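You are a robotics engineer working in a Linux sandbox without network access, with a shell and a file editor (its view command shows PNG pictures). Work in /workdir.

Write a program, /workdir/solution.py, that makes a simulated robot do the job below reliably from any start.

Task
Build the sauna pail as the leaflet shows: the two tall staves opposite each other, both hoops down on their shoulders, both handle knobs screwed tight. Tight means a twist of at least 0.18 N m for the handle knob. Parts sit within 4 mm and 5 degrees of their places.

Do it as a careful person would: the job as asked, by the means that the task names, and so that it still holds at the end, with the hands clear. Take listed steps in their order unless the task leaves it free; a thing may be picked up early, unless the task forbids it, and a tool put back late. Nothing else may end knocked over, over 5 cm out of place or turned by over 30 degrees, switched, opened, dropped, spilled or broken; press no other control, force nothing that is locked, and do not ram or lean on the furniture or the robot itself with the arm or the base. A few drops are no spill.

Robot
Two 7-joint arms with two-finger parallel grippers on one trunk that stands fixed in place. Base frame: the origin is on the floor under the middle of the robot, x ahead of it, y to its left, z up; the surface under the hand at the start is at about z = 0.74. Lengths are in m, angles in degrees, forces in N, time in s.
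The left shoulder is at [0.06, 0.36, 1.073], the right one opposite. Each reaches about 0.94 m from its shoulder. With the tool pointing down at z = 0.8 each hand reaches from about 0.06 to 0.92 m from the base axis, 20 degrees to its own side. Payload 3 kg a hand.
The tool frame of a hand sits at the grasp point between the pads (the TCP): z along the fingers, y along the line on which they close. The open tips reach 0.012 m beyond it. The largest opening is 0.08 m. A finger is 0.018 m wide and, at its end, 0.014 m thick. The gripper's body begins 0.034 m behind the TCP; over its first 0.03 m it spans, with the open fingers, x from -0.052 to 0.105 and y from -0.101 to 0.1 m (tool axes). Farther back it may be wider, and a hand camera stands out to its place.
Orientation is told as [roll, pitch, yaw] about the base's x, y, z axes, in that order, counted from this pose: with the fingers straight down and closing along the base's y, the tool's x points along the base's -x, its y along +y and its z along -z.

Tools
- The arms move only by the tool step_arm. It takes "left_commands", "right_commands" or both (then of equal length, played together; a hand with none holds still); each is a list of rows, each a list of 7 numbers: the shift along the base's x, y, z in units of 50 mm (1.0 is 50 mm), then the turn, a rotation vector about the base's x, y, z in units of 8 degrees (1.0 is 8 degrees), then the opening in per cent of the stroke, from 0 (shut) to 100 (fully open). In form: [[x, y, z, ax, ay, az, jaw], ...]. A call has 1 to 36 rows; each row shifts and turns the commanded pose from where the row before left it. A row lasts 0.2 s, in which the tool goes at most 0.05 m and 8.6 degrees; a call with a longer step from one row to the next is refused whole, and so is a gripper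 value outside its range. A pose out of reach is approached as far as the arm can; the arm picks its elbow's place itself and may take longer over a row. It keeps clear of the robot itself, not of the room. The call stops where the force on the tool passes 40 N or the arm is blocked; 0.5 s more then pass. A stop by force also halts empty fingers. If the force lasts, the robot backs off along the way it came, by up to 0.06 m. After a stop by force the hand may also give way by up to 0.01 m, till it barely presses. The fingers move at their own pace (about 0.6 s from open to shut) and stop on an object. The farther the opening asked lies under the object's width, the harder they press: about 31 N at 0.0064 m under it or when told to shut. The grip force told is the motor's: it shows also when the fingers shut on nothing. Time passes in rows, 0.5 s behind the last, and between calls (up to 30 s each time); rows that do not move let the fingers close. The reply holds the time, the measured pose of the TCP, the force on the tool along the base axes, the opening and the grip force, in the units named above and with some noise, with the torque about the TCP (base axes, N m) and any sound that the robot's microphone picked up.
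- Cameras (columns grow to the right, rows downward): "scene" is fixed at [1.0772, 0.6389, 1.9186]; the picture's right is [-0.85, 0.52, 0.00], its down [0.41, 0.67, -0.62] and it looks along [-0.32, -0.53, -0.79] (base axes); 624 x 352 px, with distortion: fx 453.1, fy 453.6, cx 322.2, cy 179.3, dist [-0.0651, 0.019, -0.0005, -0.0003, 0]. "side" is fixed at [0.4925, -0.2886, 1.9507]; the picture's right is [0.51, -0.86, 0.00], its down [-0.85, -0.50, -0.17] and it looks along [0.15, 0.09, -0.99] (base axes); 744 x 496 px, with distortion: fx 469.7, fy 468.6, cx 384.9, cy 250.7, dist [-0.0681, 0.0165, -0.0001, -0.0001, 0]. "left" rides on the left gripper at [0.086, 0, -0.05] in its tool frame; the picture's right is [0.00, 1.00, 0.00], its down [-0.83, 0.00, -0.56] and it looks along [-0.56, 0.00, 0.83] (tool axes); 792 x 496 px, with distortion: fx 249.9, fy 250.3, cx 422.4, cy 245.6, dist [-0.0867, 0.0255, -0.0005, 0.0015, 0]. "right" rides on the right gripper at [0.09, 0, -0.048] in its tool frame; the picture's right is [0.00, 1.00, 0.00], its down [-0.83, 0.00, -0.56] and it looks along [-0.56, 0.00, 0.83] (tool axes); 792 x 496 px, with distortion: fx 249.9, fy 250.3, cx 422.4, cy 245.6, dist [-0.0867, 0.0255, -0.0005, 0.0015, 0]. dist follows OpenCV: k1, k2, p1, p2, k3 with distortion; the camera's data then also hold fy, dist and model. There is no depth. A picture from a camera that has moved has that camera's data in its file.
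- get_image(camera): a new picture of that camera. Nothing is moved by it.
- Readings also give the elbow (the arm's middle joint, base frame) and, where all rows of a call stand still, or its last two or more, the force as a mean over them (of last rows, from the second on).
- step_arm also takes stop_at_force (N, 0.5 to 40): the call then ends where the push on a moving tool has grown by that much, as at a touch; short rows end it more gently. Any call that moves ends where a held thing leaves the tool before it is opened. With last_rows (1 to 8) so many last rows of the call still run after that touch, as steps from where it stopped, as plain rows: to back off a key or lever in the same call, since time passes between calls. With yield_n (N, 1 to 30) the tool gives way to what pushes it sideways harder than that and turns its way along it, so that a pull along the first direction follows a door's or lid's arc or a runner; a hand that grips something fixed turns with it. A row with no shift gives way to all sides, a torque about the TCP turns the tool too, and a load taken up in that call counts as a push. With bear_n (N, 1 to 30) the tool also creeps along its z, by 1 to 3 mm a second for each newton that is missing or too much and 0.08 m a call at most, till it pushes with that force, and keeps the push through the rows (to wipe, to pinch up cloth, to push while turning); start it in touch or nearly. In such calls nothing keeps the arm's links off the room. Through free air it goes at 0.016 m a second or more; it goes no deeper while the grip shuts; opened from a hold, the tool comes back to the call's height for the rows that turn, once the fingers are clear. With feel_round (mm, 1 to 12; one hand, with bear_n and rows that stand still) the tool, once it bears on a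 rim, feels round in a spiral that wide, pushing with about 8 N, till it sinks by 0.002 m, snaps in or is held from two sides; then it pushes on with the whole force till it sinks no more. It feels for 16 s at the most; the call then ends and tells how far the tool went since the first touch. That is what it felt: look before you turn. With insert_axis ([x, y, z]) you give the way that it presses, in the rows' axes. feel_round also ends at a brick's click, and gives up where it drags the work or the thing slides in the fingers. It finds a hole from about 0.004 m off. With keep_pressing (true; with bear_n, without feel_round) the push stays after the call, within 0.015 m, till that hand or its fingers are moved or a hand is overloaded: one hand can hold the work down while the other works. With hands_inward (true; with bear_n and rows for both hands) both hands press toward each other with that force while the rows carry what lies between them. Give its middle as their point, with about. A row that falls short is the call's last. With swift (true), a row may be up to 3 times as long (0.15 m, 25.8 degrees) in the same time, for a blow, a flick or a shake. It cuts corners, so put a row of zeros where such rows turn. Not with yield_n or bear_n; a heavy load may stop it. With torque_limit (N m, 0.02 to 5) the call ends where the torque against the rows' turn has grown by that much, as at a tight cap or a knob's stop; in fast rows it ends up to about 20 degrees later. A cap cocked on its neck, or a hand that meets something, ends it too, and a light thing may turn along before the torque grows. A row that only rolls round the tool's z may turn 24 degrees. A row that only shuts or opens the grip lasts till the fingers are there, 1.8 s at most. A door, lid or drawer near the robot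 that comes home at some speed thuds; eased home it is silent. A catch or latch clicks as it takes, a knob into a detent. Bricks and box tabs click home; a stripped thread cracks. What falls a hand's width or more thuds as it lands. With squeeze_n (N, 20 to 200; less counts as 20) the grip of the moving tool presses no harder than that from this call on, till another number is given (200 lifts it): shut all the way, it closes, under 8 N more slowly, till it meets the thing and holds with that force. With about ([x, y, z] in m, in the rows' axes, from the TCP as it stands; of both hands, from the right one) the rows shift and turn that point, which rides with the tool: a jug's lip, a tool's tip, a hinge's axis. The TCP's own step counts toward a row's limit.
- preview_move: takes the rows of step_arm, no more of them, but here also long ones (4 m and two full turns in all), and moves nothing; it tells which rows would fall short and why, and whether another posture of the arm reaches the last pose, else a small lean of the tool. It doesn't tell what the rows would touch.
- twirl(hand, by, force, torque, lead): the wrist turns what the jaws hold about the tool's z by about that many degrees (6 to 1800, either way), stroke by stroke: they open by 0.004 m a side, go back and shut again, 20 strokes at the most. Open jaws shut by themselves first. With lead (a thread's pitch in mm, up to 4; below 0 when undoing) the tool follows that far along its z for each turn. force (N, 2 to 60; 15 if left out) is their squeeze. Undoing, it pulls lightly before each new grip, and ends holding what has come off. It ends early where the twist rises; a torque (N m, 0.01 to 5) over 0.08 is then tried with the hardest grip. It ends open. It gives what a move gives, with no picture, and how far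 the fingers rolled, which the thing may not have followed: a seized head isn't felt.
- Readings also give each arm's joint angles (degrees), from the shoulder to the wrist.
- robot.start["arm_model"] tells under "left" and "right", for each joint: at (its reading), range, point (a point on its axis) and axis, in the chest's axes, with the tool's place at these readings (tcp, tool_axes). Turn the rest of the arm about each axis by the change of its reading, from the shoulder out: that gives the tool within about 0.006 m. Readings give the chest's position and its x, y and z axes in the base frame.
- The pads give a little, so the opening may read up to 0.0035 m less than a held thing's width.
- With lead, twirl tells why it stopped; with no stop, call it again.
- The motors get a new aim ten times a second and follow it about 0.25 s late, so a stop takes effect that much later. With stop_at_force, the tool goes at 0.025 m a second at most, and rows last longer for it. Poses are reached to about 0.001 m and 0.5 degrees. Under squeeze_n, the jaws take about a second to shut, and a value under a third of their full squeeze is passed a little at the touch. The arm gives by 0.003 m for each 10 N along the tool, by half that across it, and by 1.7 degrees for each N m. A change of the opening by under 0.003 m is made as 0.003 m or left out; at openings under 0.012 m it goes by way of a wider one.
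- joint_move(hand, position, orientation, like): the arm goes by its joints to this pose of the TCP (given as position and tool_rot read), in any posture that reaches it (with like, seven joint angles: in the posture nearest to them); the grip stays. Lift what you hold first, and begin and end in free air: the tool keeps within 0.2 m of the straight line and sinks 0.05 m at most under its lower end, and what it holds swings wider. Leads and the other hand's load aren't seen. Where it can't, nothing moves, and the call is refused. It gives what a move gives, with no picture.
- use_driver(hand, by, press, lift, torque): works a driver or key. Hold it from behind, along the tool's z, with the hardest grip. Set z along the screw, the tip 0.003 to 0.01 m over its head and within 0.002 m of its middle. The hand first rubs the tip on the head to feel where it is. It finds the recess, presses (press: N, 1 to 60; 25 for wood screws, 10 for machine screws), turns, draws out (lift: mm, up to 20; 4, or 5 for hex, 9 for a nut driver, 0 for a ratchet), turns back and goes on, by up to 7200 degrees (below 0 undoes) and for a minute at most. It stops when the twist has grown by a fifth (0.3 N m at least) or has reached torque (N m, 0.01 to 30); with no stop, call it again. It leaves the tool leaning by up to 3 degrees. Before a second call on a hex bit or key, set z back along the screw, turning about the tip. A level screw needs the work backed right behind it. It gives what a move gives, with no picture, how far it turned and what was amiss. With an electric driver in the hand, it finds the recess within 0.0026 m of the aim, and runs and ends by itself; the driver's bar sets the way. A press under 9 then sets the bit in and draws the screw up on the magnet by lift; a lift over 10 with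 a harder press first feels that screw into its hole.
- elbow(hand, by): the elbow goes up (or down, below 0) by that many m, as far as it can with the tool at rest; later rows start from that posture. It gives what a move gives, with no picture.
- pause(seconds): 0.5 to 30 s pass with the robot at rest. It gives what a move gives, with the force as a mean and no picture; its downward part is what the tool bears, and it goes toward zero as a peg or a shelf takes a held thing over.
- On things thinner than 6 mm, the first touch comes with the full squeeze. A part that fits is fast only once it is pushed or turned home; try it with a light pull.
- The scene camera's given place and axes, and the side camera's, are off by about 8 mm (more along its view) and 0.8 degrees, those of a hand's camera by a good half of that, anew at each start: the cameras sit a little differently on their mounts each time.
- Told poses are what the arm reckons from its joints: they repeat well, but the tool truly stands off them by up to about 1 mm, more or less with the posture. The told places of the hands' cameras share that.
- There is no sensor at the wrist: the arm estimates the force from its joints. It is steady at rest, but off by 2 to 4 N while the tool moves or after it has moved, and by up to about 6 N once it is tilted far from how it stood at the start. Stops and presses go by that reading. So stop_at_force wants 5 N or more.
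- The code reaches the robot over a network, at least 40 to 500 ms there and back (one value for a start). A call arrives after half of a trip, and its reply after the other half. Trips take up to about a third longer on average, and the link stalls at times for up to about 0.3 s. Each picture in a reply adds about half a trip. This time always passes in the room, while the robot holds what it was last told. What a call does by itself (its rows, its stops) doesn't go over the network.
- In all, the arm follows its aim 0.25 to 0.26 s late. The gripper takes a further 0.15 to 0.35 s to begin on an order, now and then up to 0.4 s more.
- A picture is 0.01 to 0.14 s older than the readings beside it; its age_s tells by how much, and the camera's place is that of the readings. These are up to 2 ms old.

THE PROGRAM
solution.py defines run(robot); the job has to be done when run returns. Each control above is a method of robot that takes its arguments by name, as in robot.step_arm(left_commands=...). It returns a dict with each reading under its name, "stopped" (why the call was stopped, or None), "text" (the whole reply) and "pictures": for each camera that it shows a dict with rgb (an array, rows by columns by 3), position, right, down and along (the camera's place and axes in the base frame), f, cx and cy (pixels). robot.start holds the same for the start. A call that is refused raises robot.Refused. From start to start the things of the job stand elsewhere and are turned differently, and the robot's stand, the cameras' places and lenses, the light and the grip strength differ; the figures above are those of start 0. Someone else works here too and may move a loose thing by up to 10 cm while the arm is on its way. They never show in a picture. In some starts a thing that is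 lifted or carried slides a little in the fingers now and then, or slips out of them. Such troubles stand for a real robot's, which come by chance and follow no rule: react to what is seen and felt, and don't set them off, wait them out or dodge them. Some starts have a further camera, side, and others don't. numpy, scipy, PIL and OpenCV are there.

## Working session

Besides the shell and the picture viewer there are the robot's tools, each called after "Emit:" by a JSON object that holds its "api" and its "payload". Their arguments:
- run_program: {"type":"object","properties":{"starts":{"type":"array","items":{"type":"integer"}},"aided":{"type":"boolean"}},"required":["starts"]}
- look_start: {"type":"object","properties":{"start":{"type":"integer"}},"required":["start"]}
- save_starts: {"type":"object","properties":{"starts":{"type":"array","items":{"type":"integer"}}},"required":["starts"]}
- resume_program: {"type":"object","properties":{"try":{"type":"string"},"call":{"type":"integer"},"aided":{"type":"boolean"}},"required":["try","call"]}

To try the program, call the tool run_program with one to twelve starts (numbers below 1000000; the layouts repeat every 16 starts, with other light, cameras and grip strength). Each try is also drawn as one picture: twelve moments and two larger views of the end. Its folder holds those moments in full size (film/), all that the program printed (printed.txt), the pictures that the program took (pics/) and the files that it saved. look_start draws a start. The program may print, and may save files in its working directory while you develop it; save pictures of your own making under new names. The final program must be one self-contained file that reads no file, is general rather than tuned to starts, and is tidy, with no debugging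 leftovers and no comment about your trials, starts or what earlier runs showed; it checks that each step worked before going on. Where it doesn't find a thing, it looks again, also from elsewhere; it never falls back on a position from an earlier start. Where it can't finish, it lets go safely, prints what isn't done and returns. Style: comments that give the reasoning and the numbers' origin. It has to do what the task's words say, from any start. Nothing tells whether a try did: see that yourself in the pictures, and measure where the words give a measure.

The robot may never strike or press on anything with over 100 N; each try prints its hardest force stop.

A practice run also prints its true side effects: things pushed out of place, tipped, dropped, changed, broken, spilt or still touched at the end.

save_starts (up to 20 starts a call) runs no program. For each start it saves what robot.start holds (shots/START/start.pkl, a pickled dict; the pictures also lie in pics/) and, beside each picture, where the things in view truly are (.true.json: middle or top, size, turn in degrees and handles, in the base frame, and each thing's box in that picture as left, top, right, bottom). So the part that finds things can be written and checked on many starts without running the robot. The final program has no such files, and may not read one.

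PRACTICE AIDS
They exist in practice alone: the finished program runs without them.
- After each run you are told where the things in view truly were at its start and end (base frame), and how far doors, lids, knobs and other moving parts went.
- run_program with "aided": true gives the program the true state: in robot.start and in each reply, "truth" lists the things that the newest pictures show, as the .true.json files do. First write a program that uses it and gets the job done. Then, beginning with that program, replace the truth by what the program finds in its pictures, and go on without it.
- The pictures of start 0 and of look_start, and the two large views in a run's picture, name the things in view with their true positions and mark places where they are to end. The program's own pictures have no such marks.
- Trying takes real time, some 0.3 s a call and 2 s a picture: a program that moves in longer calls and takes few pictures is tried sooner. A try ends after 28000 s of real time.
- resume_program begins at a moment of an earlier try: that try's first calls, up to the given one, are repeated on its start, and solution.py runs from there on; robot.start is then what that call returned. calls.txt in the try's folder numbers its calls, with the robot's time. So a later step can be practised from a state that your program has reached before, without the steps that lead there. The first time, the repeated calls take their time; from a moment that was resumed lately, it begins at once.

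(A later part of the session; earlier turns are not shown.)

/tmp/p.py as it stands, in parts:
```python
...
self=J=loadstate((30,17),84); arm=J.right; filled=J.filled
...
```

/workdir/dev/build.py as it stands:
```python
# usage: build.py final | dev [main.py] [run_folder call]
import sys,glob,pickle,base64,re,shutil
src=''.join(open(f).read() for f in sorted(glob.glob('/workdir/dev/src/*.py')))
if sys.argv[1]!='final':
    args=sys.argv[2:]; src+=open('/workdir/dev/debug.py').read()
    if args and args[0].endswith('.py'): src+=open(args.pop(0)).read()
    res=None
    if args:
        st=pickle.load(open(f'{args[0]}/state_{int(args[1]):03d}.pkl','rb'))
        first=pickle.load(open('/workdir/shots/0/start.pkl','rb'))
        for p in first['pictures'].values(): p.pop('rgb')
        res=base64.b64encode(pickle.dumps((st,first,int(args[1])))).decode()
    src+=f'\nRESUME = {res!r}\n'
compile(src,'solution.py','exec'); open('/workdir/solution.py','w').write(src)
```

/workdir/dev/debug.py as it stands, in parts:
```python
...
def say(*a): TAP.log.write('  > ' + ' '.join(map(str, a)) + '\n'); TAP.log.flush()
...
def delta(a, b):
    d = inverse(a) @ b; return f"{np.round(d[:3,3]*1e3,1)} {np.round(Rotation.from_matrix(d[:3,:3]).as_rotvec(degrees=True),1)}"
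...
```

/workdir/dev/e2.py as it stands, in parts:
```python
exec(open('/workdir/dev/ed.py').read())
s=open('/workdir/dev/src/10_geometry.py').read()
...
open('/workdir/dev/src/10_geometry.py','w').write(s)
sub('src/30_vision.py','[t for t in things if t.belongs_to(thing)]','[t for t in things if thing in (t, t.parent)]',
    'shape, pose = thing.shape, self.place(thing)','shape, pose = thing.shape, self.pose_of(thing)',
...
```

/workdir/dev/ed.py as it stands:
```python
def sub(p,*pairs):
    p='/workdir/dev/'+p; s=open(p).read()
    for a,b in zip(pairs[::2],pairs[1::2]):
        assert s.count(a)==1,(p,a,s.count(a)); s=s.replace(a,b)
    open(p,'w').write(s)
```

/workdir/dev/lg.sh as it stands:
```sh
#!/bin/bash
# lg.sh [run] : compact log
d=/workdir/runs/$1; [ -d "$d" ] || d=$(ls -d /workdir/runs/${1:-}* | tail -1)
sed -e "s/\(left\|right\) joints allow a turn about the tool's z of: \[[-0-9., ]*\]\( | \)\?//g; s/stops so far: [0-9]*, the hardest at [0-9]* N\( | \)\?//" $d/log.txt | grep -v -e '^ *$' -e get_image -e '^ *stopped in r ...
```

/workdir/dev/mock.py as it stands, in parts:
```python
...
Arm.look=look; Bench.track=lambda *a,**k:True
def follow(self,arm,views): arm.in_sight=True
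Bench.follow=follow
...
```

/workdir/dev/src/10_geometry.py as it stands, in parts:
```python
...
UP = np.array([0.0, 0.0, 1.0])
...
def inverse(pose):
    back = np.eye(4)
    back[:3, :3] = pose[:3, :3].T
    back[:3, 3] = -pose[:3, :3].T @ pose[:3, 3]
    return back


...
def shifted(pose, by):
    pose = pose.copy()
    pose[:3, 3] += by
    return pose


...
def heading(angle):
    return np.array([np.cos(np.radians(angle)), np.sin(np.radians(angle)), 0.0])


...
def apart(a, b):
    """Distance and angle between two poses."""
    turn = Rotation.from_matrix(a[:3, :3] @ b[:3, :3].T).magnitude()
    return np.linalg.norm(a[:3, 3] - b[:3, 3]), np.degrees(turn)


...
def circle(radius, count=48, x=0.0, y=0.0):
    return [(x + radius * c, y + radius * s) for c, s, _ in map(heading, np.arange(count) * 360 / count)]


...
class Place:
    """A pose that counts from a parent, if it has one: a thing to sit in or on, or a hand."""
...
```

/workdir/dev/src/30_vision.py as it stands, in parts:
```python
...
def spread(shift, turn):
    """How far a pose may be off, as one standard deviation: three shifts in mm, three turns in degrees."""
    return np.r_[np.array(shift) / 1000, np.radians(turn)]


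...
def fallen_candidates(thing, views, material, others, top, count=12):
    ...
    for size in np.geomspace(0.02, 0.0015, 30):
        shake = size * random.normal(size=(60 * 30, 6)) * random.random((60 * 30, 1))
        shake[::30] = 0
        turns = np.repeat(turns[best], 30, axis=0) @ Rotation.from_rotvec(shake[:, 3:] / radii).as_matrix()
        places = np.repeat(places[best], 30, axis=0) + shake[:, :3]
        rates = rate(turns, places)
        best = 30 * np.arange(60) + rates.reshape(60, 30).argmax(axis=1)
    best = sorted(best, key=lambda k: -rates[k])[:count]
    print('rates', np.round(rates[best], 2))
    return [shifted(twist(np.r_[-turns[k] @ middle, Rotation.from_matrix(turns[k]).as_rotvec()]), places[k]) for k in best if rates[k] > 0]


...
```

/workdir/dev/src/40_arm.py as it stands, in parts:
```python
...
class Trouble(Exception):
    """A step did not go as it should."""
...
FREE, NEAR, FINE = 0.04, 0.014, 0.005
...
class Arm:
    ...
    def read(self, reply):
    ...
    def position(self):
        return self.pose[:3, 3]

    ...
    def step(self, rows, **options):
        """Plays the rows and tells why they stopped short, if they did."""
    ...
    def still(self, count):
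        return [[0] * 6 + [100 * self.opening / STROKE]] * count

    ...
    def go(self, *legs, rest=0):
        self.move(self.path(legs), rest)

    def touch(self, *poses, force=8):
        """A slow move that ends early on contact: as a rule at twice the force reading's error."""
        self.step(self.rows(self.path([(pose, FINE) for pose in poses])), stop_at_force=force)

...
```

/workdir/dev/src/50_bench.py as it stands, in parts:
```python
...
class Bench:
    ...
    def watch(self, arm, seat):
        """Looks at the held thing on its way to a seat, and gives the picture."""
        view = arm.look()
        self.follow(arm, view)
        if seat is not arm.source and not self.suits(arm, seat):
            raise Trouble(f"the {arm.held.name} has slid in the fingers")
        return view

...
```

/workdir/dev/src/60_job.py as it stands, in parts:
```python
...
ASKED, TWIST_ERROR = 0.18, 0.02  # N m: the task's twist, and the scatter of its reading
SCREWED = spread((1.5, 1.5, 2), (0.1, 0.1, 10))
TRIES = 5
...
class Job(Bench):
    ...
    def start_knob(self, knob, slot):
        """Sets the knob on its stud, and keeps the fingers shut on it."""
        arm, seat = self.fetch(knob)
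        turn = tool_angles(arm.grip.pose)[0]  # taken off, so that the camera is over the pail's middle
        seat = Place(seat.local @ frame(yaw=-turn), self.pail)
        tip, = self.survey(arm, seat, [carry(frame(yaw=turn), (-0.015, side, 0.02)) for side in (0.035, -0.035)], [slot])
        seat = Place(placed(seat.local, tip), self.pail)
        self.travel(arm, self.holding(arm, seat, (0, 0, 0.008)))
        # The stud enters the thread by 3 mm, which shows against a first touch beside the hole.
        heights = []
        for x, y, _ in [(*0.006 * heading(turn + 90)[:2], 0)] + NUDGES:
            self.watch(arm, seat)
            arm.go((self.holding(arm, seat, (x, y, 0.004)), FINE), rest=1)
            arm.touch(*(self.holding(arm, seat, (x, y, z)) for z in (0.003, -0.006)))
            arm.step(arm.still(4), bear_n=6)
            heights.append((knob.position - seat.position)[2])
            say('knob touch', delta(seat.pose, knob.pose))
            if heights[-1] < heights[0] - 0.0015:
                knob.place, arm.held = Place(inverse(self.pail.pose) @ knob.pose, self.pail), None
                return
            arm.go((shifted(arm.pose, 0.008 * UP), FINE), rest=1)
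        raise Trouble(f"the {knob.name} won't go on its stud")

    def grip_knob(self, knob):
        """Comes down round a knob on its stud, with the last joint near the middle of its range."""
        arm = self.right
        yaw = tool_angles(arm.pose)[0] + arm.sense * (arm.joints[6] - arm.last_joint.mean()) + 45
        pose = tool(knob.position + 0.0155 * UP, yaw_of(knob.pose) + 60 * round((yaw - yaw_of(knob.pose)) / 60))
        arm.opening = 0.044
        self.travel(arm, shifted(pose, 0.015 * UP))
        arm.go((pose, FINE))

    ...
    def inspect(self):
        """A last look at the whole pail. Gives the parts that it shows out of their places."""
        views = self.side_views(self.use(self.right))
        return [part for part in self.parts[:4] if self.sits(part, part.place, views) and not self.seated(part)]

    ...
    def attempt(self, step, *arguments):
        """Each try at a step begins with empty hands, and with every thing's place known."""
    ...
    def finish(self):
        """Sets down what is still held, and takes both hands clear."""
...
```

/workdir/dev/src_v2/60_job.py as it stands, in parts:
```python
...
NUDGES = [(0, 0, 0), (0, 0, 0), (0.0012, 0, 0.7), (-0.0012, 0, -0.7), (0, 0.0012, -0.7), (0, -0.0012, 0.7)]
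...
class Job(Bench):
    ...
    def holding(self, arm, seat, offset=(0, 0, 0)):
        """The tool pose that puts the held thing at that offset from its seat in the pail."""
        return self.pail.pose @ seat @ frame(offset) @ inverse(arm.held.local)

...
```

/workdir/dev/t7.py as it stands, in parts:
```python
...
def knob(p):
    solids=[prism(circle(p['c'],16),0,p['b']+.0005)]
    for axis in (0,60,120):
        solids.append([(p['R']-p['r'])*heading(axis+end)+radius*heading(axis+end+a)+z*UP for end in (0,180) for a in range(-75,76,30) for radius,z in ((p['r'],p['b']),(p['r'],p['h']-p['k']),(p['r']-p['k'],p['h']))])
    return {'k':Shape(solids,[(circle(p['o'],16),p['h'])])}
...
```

```bash
cd /workdir && python - <<'EOF'
s=open('/workdir/dev/src/60_job.py').read()
a=s.index("        # The stud enters the thread by 3 mm, which shows"); b=s.index('    def grip_knob(self, knob):')
new='''
        def press(x, y):
            self.watch(arm, seat)
            arm.go((self.holding(arm, seat, (x, y, 0.004)), FINE), rest=1)
            arm.touch(*(self.holding(arm, seat, (x, y, z)) for z in (0.003, -0.006)))
            arm.step(arm.still(4), bear_n=6)
            say('knob touch', delta(seat.pose, knob.pose))
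            return knob.position[2]

        # The stud enters the thread by 3 mm, which shows against a first touch beside the hole.
        entered = press(*0.006 * heading(turn + 90)[:2]) - 0.0015
        for x, y, _ in NUDGES[1:]:
            arm.go((shifted(arm.pose, 0.008 * UP), FINE), rest=1)
            if press(x, y) > entered:
                arm.step(arm.still(2), bear_n=8, feel_round=3)
                say('knob felt', delta(seat.pose, knob.pose))
            if knob.position[2] < entered:
                knob.place, arm.held = Place(inverse(self.pail.pose) @ knob.pose, self.pail), None
                return
        raise Trouble(f"the {knob.name} won't go on its stud")

'''
open('/workdir/dev/src/60_job.py','w').write(s[:a]+new+s[b:])
EOF
cat > dev/m_feel.py <<'EOF'

def MAIN(robot):
    job = Job(robot); old = Job.survey; D = [(-0.0015, -0.002, 0), (0.002, 0.0015, 0)]
    def survey(self, *a):
        r = old(self, *a); return [r[0] + D.pop()] if D else r
    Job.survey = survey
    for k in job.knobs: job.attempt(job.set_knob, k)
    job.inspect(); job.finish()
EOF
python dev/build.py dev dev/m_feel.py runs/030_start17 285
```

```text
(no output)
```

Emit:
{"api": "resume_program", "payload": {"try": "030_start17", "call": 285}}

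```text
start 17: the program ran to its end; ended at 1615 s after 205 calls; force stops 0; side effects: none; picture: runs/034_start17/film.png
truly, at the start (base frame, m): pail bottom middle [0.726, -0.207, 0.754], turned -79.0 degrees; tall handle stave middle [0.619, 0.243, 0.866], turned 93.0 degrees; short stave middle [0.569, -0.026, 0.819], turned 93.0 degrees; short stave middle [0.566, 0.027, 0.819], turned 93.0 degrees; short stave middle [0.562, 0.08, 0.819], turned 93.0 degrees; short stave middle [0.559, 0.133, 0.819], turned 93.0 degrees; short stave middle [0.556, 0.186, 0.819], turned 93.0 degrees; tall handle stave middle [0.622, 0.19, 0.866], turned 93.0 degrees; short stave middle [0.553, 0.239, 0.819], turned 93.0 degrees; short stave middle [0.635, -0.022, 0.819], turned 93.0 degrees; short stave middle [0.631, 0.031, 0.819], turned 93.0 degrees; short stave middle [0.628, 0.084, 0.819], turned 93.0 degrees; short stave middle [0.625, 0.137, 0.819], turned 93.0 degrees; wide hoop middle [0.866, 0.105, 0.752], turned -55.0 degrees; narrow hoop middle [0.81, -0.45, 0.747], turned -90.0 degrees; pail liner middle [0.631, -0.617, 0.809], turned -85.0 degrees
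truly, at the end (base frame, m): pail bottom middle [0.724, -0.21, 0.754], turned -81.0 degrees; tall handle stave middle [0.789, -0.158, 0.867], turned -51.0 degrees; short stave middle [0.641, -0.222, 0.82], turned 99.0 degrees; short stave middle [0.755, -0.131, 0.82], turned -20.0 degrees; short stave middle [0.672, -0.144, 0.82], turned 39.0 degrees; short stave middle [0.646, -0.179, 0.82], turned 69.0 degrees; short stave middle [0.777, -0.275, 0.82], turned -141.0 degrees; tall handle stave middle [0.659, -0.262, 0.867], turned 127.0 degrees; short stave middle [0.694, -0.288, 0.82], turned 159.0 degrees; short stave middle [0.712, -0.127, 0.82], turned 9.0 degrees; short stave middle [0.738, -0.292, 0.82], turned -171.0 degrees; wide hoop middle [0.724, -0.209, 0.81], turned -47.0 degrees; narrow hoop middle [0.724, -0.209, 0.865], turned 145.0 degrees; pail liner middle [0.726, -0.209, 0.837], turned -48.0 degrees; pail handle middle [0.725, -0.21, 0.97], turned 38.0 degrees; handle knob middle [0.663, -0.259, 0.987], turned -152.0 degrees
426 the second knob won't go on its stud
calls 490 clock 1614.8 cpu 33
```

```bash
cd /workdir; dev/lg.sh 034_start17 | grep -e 'knob touch' -e felt -e feel -e went -e twirl -e TROUBLE -e STATE -e stroke -e seen -e 'track pail' -e sits | cut -c1-230
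```

```text
 > STATE 285 set_knob first knob
 > track pail ok 0.94 n=349 moved [0.2 -0.1 -0.3] [0.1 0. 0.5] -> pail [727.6 -208. 740.1] yaw 41.6 tilt 0.1
 > knob touch [-5.2 2.8 1.] [0.3 -0.1 0.2]
 > knob touch [0.5 -0.3 0.7] [-0. -0.2 0.2]
#306 t=793.6 right rows=2 {'bear_n': 8, 'feel_round': 3} p=[0.7909, -0.1505, 1.0015] r=[-0.3, 0.2, 40.9] F=[-0.3, -1.6, 7.0] w=0.0295 g=25.8
 the right tool went since the first touch: [0.0001, 0.0026, 0.0002]
 > knob felt [-0.1 2.4 1.] [-0.1 -0.2 -0.7]
 > knob touch [1.8 -0.1 0.7] [0.2 -0.1 -0.2]
#312 t=817.4 right rows=2 {'bear_n': 8, 'feel_round': 3} p=[0.7918, -0.1516, 1.0013] r=[-0.1, 0.0, 40.6] F=[-0.4, -0.8, 8.1] w=0.0295 g=26.0
 the right tool went since the first touch: [0.0001, 0.0022, 0.0001]
 > knob felt [1.3 1.9 0.7] [0.1 -0.2 -1.]
 > knob touch [-0.7 -0.3 -2.] [-0.1 0.1 -0.5]
#318 t=883.9 twirl right rows=0 {'by': 1800, 'force': 15, 'torque': 0.12, 'lead': 1.0} p=[0.7874, -0.1532, 0.9976] r=[0.5, -0.2, -98.6] F=[0.5, -0.1, -0.6] w=0.0457 g=0.1
 fingers rolled: 860.0 | strokes: 6
#319 t=954.7 twirl right rows=0 {'by': 1800, 'force': 15, 'torque': 0.12, 'lead': 1.0} p=[0.7857, -0.1549, 0.9958] r=[-0.4, -0.1, -88.5] F=[0.0, -0.9, -0.8] w=0.0457 g=0.0
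 fingers rolled: 890.0 | strokes: 6
#320 t=1005.2 twirl right rows=0 {'by': 1800, 'force': 15, 'torque': 0.12, 'lead': 1.0} p=[0.7845, -0.1548, 0.9949] r=[0.2, -0.4, 31.6] F=[-0.3, -1.3, -1.1] w=0.0457 g=0.0 stop=the twist at the wrist rose to the torque asked for
 fingers rolled: 397.0 | strokes: 5 | stopped: the twist at the wrist rose to the torque asked for
 > track pail ok 0.92 n=152 moved [-0. 0.1 -0.1] [-0.1 -0. 0.5] -> pail [727.5 -207.9 740.] yaw 42.1 tilt 0.0
 > knob seen 0.96 [-2.5 0.1 1.2] [-0. -0. 3.9]
 > STATE 323 tighten first knob
 > stroke 0.15
 > stroke 0.12
 > stroke 0.02
 > stroke 0.1
 > stroke 0.18
 > stroke 0.16
 > stroke 0.25
 > track pail ok 0.86 n=127 moved [-4.3 1.1 -0.7] [0.4 0. -3.6] -> pail [723.6 -210. 739.3] yaw 38.5 tilt 0.4
 > knob seen 0.92 [-1.9 1. 2.] [-0. -0. -11.7]
 > STATE 355 set_knob second knob
 > track pail ok 0.90 n=316 moved [0.6 -0.6 1.2] [-0.1 -0. 0.1] -> pail [724.4 -210.1 740.5] yaw 38.6 tilt 0.3
 > knob touch [0.5 -6. 1.] [-0.2 0.2 -0.2]
 > knob touch [0. -0.2 1.1] [-0.1 -0.2 0.2]
#378 t=1130.6 right rows=2 {'bear_n': 8, 'feel_round': 3} p=[0.6638, -0.2638, 1.0019] r=[-0.4, 0.7, -142.1] F=[-0.2, -0.2, 8.2] w=0.0295 g=26.2
 the right tool went since the first touch: [0.0024, 0.0003, 0.0001]
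 > knob felt [1.8 -1.3 0.9] [0.1 -0.5 -0.7]
 > knob touch [1.6 0. 0.9] [-0. 0.1 0.2]
#384 t=1154.1 right rows=2 {'bear_n': 8, 'feel_round': 3} p=[0.6649, -0.2629, 1.0019] r=[-0.5, 0.0, -142.0] F=[-1.5, -0.7, 6.7] w=0.0295 g=25.6
 the right tool went since the first touch: [0.002, -0.0001, 0.0001]
 > knob felt [3.1 -1.2 1.] [0.2 0.2 -0.6]
 > knob touch [-1.3 -0.1 0.7] [-0.3 -0. -0.1]
#390 t=1178.1 right rows=2 {'bear_n': 8, 'feel_round': 3} p=[0.6629, -0.2637, 1.0017] r=[-0.3, 0.3, -141.8] F=[-0.6, 0.8, 8.8] w=0.0295 g=25.8
 the right tool went since the first touch: [0.0023, 0.0008, 0.0]
 > knob felt [1. -0.7 0.7] [-0. -0. -0.4]
 > knob touch [0.4 0.3 0.9] [-0.2 0.1 0.1]
#396 t=1201.7 right rows=2 {'bear_n': 8, 'feel_round': 3} p=[0.6617, -0.2603, 1.0018] r=[-0.3, 0.1, -142.1] F=[0.7, -2.7, 6.3] w=0.0295 g=26.3
 the right tool went since the first touch: [-0.0002, 0.0028, 0.0001]
 > knob felt [2.3 2.7 0.9] [-0. -0. -0.7]
 > knob touch [-0. -1.4 0.7] [0.2 -0. 0.3]
#402 t=1225.6 right rows=2 {'bear_n': 8, 'feel_round': 3} p=[0.6645, -0.265, 1.0017] r=[-0.4, 0.6, -142.0] F=[-1.4, -0.9, 6.9] w=0.0295 g=25.8
 the right tool went since the first touch: [0.002, 0.0002, 0.0001]
 > knob felt [1.6 -2.7 0.9] [-0. -0.3 -0.6]
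 > knob touch [3.3 0.1 0.9] [0. -0.4 -0.]
#408 t=1249.2 right rows=2 {'bear_n': 8, 'feel_round': 3} p=[0.6666, -0.2613, 1.0016] r=[-0.5, 0.5, -141.9] F=[-0.1, -0.9, 7.1] w=0.0295 g=26.2
 the right tool went since the first touch: [0.0024, 0.0009, 0.0001]
 > knob felt [5.5 -1.1 0.9] [0.1 -0.3 -0.5]
 > knob touch [-2. -0.5 1.1] [0.1 -0.1 -0.]
#414 t=1273.2 right rows=2 {'bear_n': 8, 'feel_round': 3} p=[0.6622, -0.2658, 1.0016] r=[-0.5, 0.8, -142.0] F=[-0.2, -0.3, 6.0] w=0.0295 g=26.2
 the right tool went since the first touch: [0.0018, -0.0002, 0.0001]
 > knob felt [-0.8 -1.8 0.9] [0.1 -0.4 -0.6]
 > knob touch [0.3 3.8 0.8] [-0.2 -0.1 -0.1]
#420 t=1297.1 right rows=2 {'bear_n': 8, 'feel_round': 3} p=[0.6617, -0.2605, 1.0015] r=[-0.2, 0.4, -142.3] F=[-0.7, 0.9, 7.1] w=0.0295 g=25.4
 the right tool went since the first touch: [0.0022, 0.0004, 0.0001]
 > knob felt [2.2 2.6 0.9] [-0.2 -0.1 -0.9]
 > knob touch [0.5 -2.9 0.7] [-0. 0.1 -0.]
#426 t=1321.3 right rows=2 {'bear_n': 8, 'feel_round': 3} p=[0.6665, -0.2655, 1.0015] r=[-0.3, 0.4, -142.6] F=[-0.6, -0.4, 6.5] w=0.0295 g=26.0
 the right tool went since the first touch: [0.0026, 0.0003, 0.0001]
 > knob felt [2.6 -4.3 0.9] [-0. -0.2 -1.2]
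 > TROUBLE the second knob won't go on its stud
 > STATE 426 put_back 
 > STATE 431 set_knob second knob
 > track pail ok 0.81 n=328 moved [-0. -0.2 -0.1] [-0.1 0.1 0.] -> pail [724.5 -210.3 740.5] yaw 38.6 tilt 0.3
 > knob touch [1.1 -6.4 0.5] [0.2 -0.3 -0.3]
 > knob touch [0.1 0. -2.5] [-0.3 0.2 0.2]
#454 t=1442.0 twirl right rows=0 {'by': 1800, 'force': 15, 'torque': 0.12, 'lead': 1.0} p=[0.6606, -0.2597, 0.9955] r=[-0.3, -0.7, -91.1] F=[-0.7, -1.5, -1.4] w=0.0461 g=0.0
 fingers rolled: 1030.0 | strokes: 6
#455 t=1511.8 twirl right rows=0 {'by': 1800, 'force': 15, 'torque': 0.12, 'lead': 1.0} p=[0.6629, -0.2601, 0.9928] r=[-0.7, -0.5, -91.5] F=[-0.2, -1.5, -0.9] w=0.0457 g=0.0
 fingers rolled: 900.0 | strokes: 6
#456 t=1548.5 twirl right rows=0 {'by': 1800, 'force': 15, 'torque': 0.12, 'lead': 1.0} p=[0.6629, -0.2603, 0.9922] r=[0.6, -0.2, 111.5] F=[-0.4, -1.2, -0.5] w=0.0457 g=0.0 stop=the twist at the wrist rose to the torque asked for
 fingers rolled: 209.0 | strokes: 4 | stopped: the twist at the wrist rose to the torque asked for
 > track pail ok 0.81 n=273 moved [-0.3 -0.5 -0.8] [-0.3 0. 0.5] -> pail [724.6 -210.9 739.6] yaw 39.2 tilt 0.1
 > knob seen 0.91 [-0.8 0.9 1.6] [-0. -0. 15.1]
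 > STATE 459 tighten second knob
 > stroke 0.08
 > stroke 0.1
 > stroke 0.18
 > stroke 0.21
 > stroke 0.28
 > track pail ok 0.80 n=225 moved [1.1 -0.3 1.] [0. -0.1 -0.1] -> pail [725.6 -210.5 740.6] yaw 39.0 tilt 0.0
 > knob seen 0.93 [-0.3 0.5 0.7] [-0. -0. -11.7]
 > STATE 483 inspect 
 > track pail ok 0.85 n=402 moved [0.4 0.1 0.3] [-0.1 0. 0.2] -> pail [725.9 -210.1 740.9] yaw 39.2 tilt 0.1
 > sits wide hoop 0.0 0.88 n=44 [0.2 -0.1 -0.6] [0. 0.8 1.7]
 > track pail ok 0.86 n=401 moved [-0. -0. -0.] [-0. -0. -0.] -> pail [725.9 -210.2 740.9] yaw 39.2 tilt 0.1
 > sits narrow hoop 0.0 0.35 n=22 [-0.1 -0.2 -0.1] [0. -0. 0.2]
 > sits narrow hoop 0.008 0.44 n=28 [0.5 0.1 5.1] [3.5 -3.8 -0.7]
 > sits narrow hoop 0.016 0.35 n=34 [1.5 -1.5 13.3] [-0.4 -0. -0.9]
 > sits narrow hoop 0.024 0.46 n=34 [-6. 1.3 22.9] [0. 0.1 0.3]
 > sits narrow hoop 0.032 0.41 n=29 [-3.9 2.5 25.3] [1.5 0.9 -0.3]
 > sits narrow hoop 0.04 0.37 n=44 [0.6 1.9 37.9] [2.1 -3.3 0.4]
 > sits narrow hoop 0.048 0.46 n=51 [-2.5 3.7 50.4] [-0.5 -1.8 0.8]
 > sits narrow hoop 0.056 0.46 n=52 [-2. 2.8 53.9] [-2. 1.1 2.5]
 > sits narrow hoop 0.064 0.34 n=48 [-0.6 0.2 63.3] [-1. -1.3 4.5]
 > track pail ok 0.85 n=402 moved [-0. -0. 0.] [-0. -0. 0.] -> pail [725.9 -210.2 740.9] yaw 39.2 tilt 0.1
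 > sits liner 0.0 0.92 n=25 [0.2 -0. -0.1] [-0.1 0.2 0.6]
 > track pail ok 0.86 n=400 moved [-0. 0. 0.] [0. 0. -0.1] -> pail [725.8 -210.2 740.9] yaw 39.1 tilt 0.1
 > sits handle bar 0.0 0.96 n=21 [0.1 0. 0.4] [-0.4 0.2 -1.]
 > STATE 487 finish 
 > STATE 490 end
```

```bash
cd /workdir; ls runs/030_start14 | grep -v -e look_ -e state_; ls runs/030_start14/film | head -30; for s in 14 18 23; do echo == $s; dev/lg.sh 030_start$s | awk '/STATE.*inspect/{p=1} p' | grep -e sits | cut -c1-120; done; cat start0/pics/000_scene.json | head -c 1500
```

```text
calls.txt
film
film.png
log.txt
pics
printed.txt
solution.py
00_0s.png
01_63s.png
02_105s.png
03_153s.png
04_230s.png
05_324s.png
06_402s.png
07_559s.png
08_774s.png
09_1006s.png
10_1193s.png
11_1364s.png
== 14
 > sits wide hoop 0.0 0.95 n=38 [0.1 -0.2 -0.5] [-0. 0. -0.5]
 > sits narrow hoop 0.0 0.90 n=22 [0.3 0.2 -0.1] [-0.1 0.2 0.2]
 > sits liner 0.0 0.96 n=21 [-0.1 -0.1 -0.2] [-0.2 -0.4 -0.2]
 > sits handle bar 0.0 1.00 n=21 [0. -0. -0.] [0.3 -0. -0.]
== 18
 > sits wide hoop 0.0 0.97 n=42 [-0.1 0.4 -0.5] [-0.4 0.4 -1.2]
 > sits narrow hoop 0.0 0.82 n=20 [0. 0.3 -0.1] [0.1 -0.3 0.]
 > sits liner 0.0 0.78 n=24 [0. -0.1 -0.1] [-0.4 0.1 0.2]
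 > sits handle bar 0.0 0.93 n=19 [0.1 -0.2 0.1] [0.5 -0.1 0.6]
== 23
 > sits wide hoop 0.0 0.82 n=42 [0. 0.2 -0.2] [-0.3 0.2 -0.8]
 > sits narrow hoop 0.0 0.81 n=19 [-0.2 0.2 -0.4] [0. 0.1 0.3]
 > sits liner 0.0 0.91 n=22 [-0.1 0. -0.] [-0.5 -0. -0.4]
 > sits handle bar 0.0 0.95 n=22 [0. -0.1 0.4] [0.6 0.1 0.5]
{"position": [1.0772, 0.6389, 1.9186], "right": [-0.853, 0.5219, 0.0], "down": [0.4105, 0.6709, -0.6176], "along": [-0.3223, -0.5268, -0.7865], "f": 453.1, "cx": 322.2, "cy": 179.3, "fy": 453.6, "dist": [-0.0651, 0.019, -0.0005, -0.0003, 0], "model": "radial", "age_s": 0.033}
```

View /workdir/runs/034_start17/film.png

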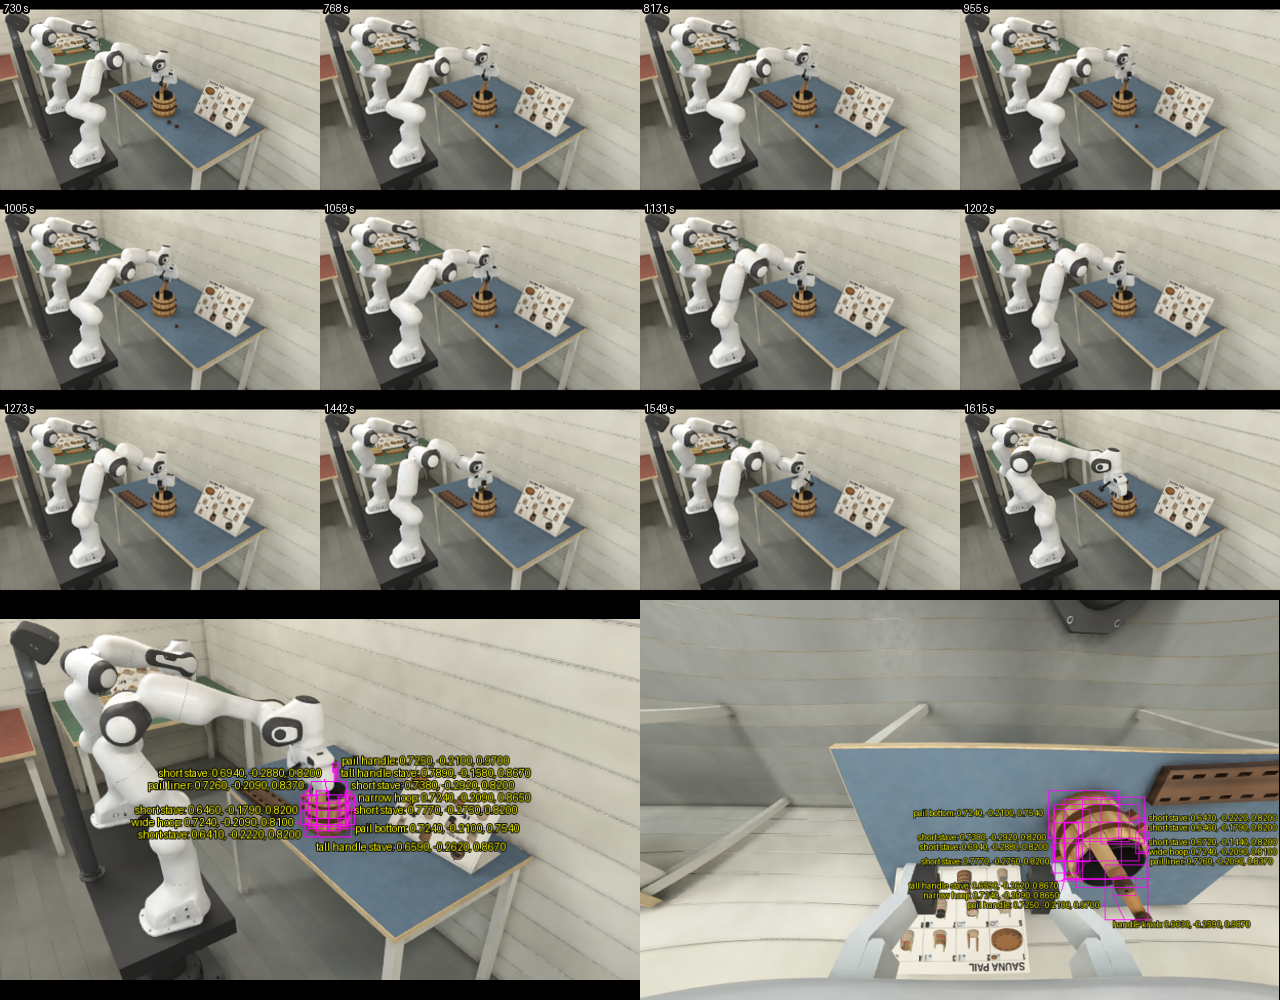

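```bash
cd /workdir && python - <<'EOF'
exec(open('/workdir/dev/ed.py').read())
s=open('/workdir/dev/src/60_job.py').read()
a=s.index("\n        def press(x, y):"); b=s.index('    def grip_knob(self, knob):')
new='''        # The stud enters the thread by 3 mm, which shows against a first touch beside the hole.
        heights = []
        for x, y, _ in [0.006 * heading(turn + 90), *KNOB_AIMS]:
            self.watch(arm, seat)
            arm.go((self.holding(arm, seat, (x, y, 0.004)), FINE), rest=1)
            arm.touch(*(self.holding(arm, seat, (x, y, z)) for z in (0.003, -0.006)))
            arm.step(arm.still(4), bear_n=6)
            heights.append((knob.position - seat.position)[2])
            say('knob touch', delta(seat.pose, knob.pose))
            if heights[-1] < heights[0] - 0.0015:
                knob.place, arm.held = Place(inverse(self.pail.pose) @ knob.pose, self.pail), None
                return
            arm.go((shifted(arm.pose, 0.008 * UP), FINE), rest=1)
        raise Trouble(f"the {knob.name} won't go on its stud")

'''
open('/workdir/dev/src/60_job.py','w').write(s[:a]+new+s[b:])
sub('src/60_job.py','''SCREWED = spread(''','''# The thread takes the stud from 0.7 mm off at most: aims in rings, no farther than twice that apart.
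KNOB_AIMS = [point for radius, count in ((0, 2), (0.001, 6), (0.002, 10), (0.003, 14)) for point in np.c_[circle(radius, count), np.zeros(count)]]
SCREWED = spread(''')
sub('src/60_job.py','''KNOB_AIMS = [point for radius, count in ((0, 2), (0.001, 6), (0.002, 10), (0.003, 14)) for point in np.c_[circle(radius, count), np.zeros(count)]]''','''KNOB_AIMS = circle(0, 2) + circle(0.001, 6) + circle(0.002, 10) + circle(0.003, 14)''',
'''for x, y, _ in [0.006 * heading(turn + 90), *KNOB_AIMS]:''','''for x, y in [0.006 * heading(turn + 90)[:2], *KNOB_AIMS]:''')
sub('src/30_vision.py',"    print('rates', np.round(rates[best], 2))\n","")
sub('mock.py','def follow(self,arm,views)','def follow(self,arm,view)')
EOF
export OMP_NUM_THREADS=1; (timeout 560 python dev/mock.py 0 1 2 3 4 5 6 7 > /tmp/a.txt 2>&1 &) ; timeout 560 python dev/mock.py 8 9 10 11 12 13 14 15 > /tmp/b.txt 2>&1; sleep 20; cat /tmp/a.txt /tmp/b.txt
```

```text
0 ok phi=34 t=1072 cpu=36 sw=38 move handle bar(r,21cm,0,lean0,early) draw [-3. -2.] L:wide hoop
1 ok phi=41 t=1055 cpu=33 sw=40 move handle bar(r,13cm,-15,lean0,early) L:wide hoop
2 ok phi=31 t=1110 cpu=39 sw=44 move handle bar(r,10cm,0,lean0,early) move second knob(r,3cm,0,lean0,early) draw [-3.  0.] L:wide hoop move narrow hoop(r,0cm,-15,lean0) move first knob(r,3cm,0,lean20)
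3 ok phi=29 t=1058 cpu=35 sw=40 move handle bar(r,12cm,0,lean0,early) draw [-3.  0.] L:wide hoop
4 ok phi=46 t=1069 cpu=43 sw=44 move handle bar(r,36cm,15,lean20,early) draw [-6. -1.] L:wide hoop
5 ok phi=33 t=1115 cpu=39 sw=46 move handle bar(r,18cm,-60,lean0,early) move first knob(r,3cm,0,lean0,early) draw [-6.  0.] move wide hoop(l,0cm,15,lean0) L:wide hoop
6 ok phi=53 t=1066 cpu=33 sw=53 move handle bar(r,13cm,15,lean0,early) draw [-3.  0.] move wide hoop(l,0cm,15,lean-30) L:wide hoop
8 ok phi=33 t=1066 cpu=31 sw=31 move handle bar(r,18cm,-60,lean0,early) draw [-6.  0.] L:wide hoop
9 ok phi=21 t=1042 cpu=36 sw=47 move handle bar(r,28cm,-30,lean0,early) draw [-4.  0.] L:wide hoop move narrow hoop(r,5cm,0,lean0)
10 ok phi=46 t=1092 cpu=42 sw=44 move handle bar(r,10cm,0,lean0,early) move first knob(r,4cm,0,lean0,early) draw [-5. -1.] move wide hoop(l,0cm,15,lean0) L:wide hoop
11 ok phi=34 t=1032 cpu=32 sw=40 move handle bar(r,23cm,-30,lean0,early) L:wide hoop
12 ok phi=33 t=1079 cpu=34 sw=44 move handle bar(r,13cm,0,lean0,early) draw [-6. -1.] L:wide hoop
13 ok phi=49 t=1087 cpu=35 sw=44 move handle bar(r,10cm,15,lean0,early) move first knob(r,3cm,0,lean0,early) draw [-5.  0.] move wide hoop(l,0cm,-30,lean-30) move narrow hoop(r,2cm,0,lean0)
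14 ok phi=22 t=1063 cpu=32 sw=42 move handle bar(r,10cm,0,lean0,early) move wide hoop(l,3cm,15,lean0) L:wide hoop move narrow hoop(r,0cm,-15,lean0)
15 ok phi=30 t=1060 cpu=42 sw=36 move handle bar(r,13cm,0,lean0,early) move wide hoop(l,2cm,-15,lean0)
```

```bash
cd /workdir && tail -1 /tmp/a.txt; python dev/build.py dev; cp -r dev/src dev/src_v4
```

```text
7 ok phi=44 t=1069 cpu=50 sw=52 move handle bar(r,18cm,0,lean0,early) draw [-6.  0.] move wide hoop(l,0cm,30,lean0) L:wide hoop
```

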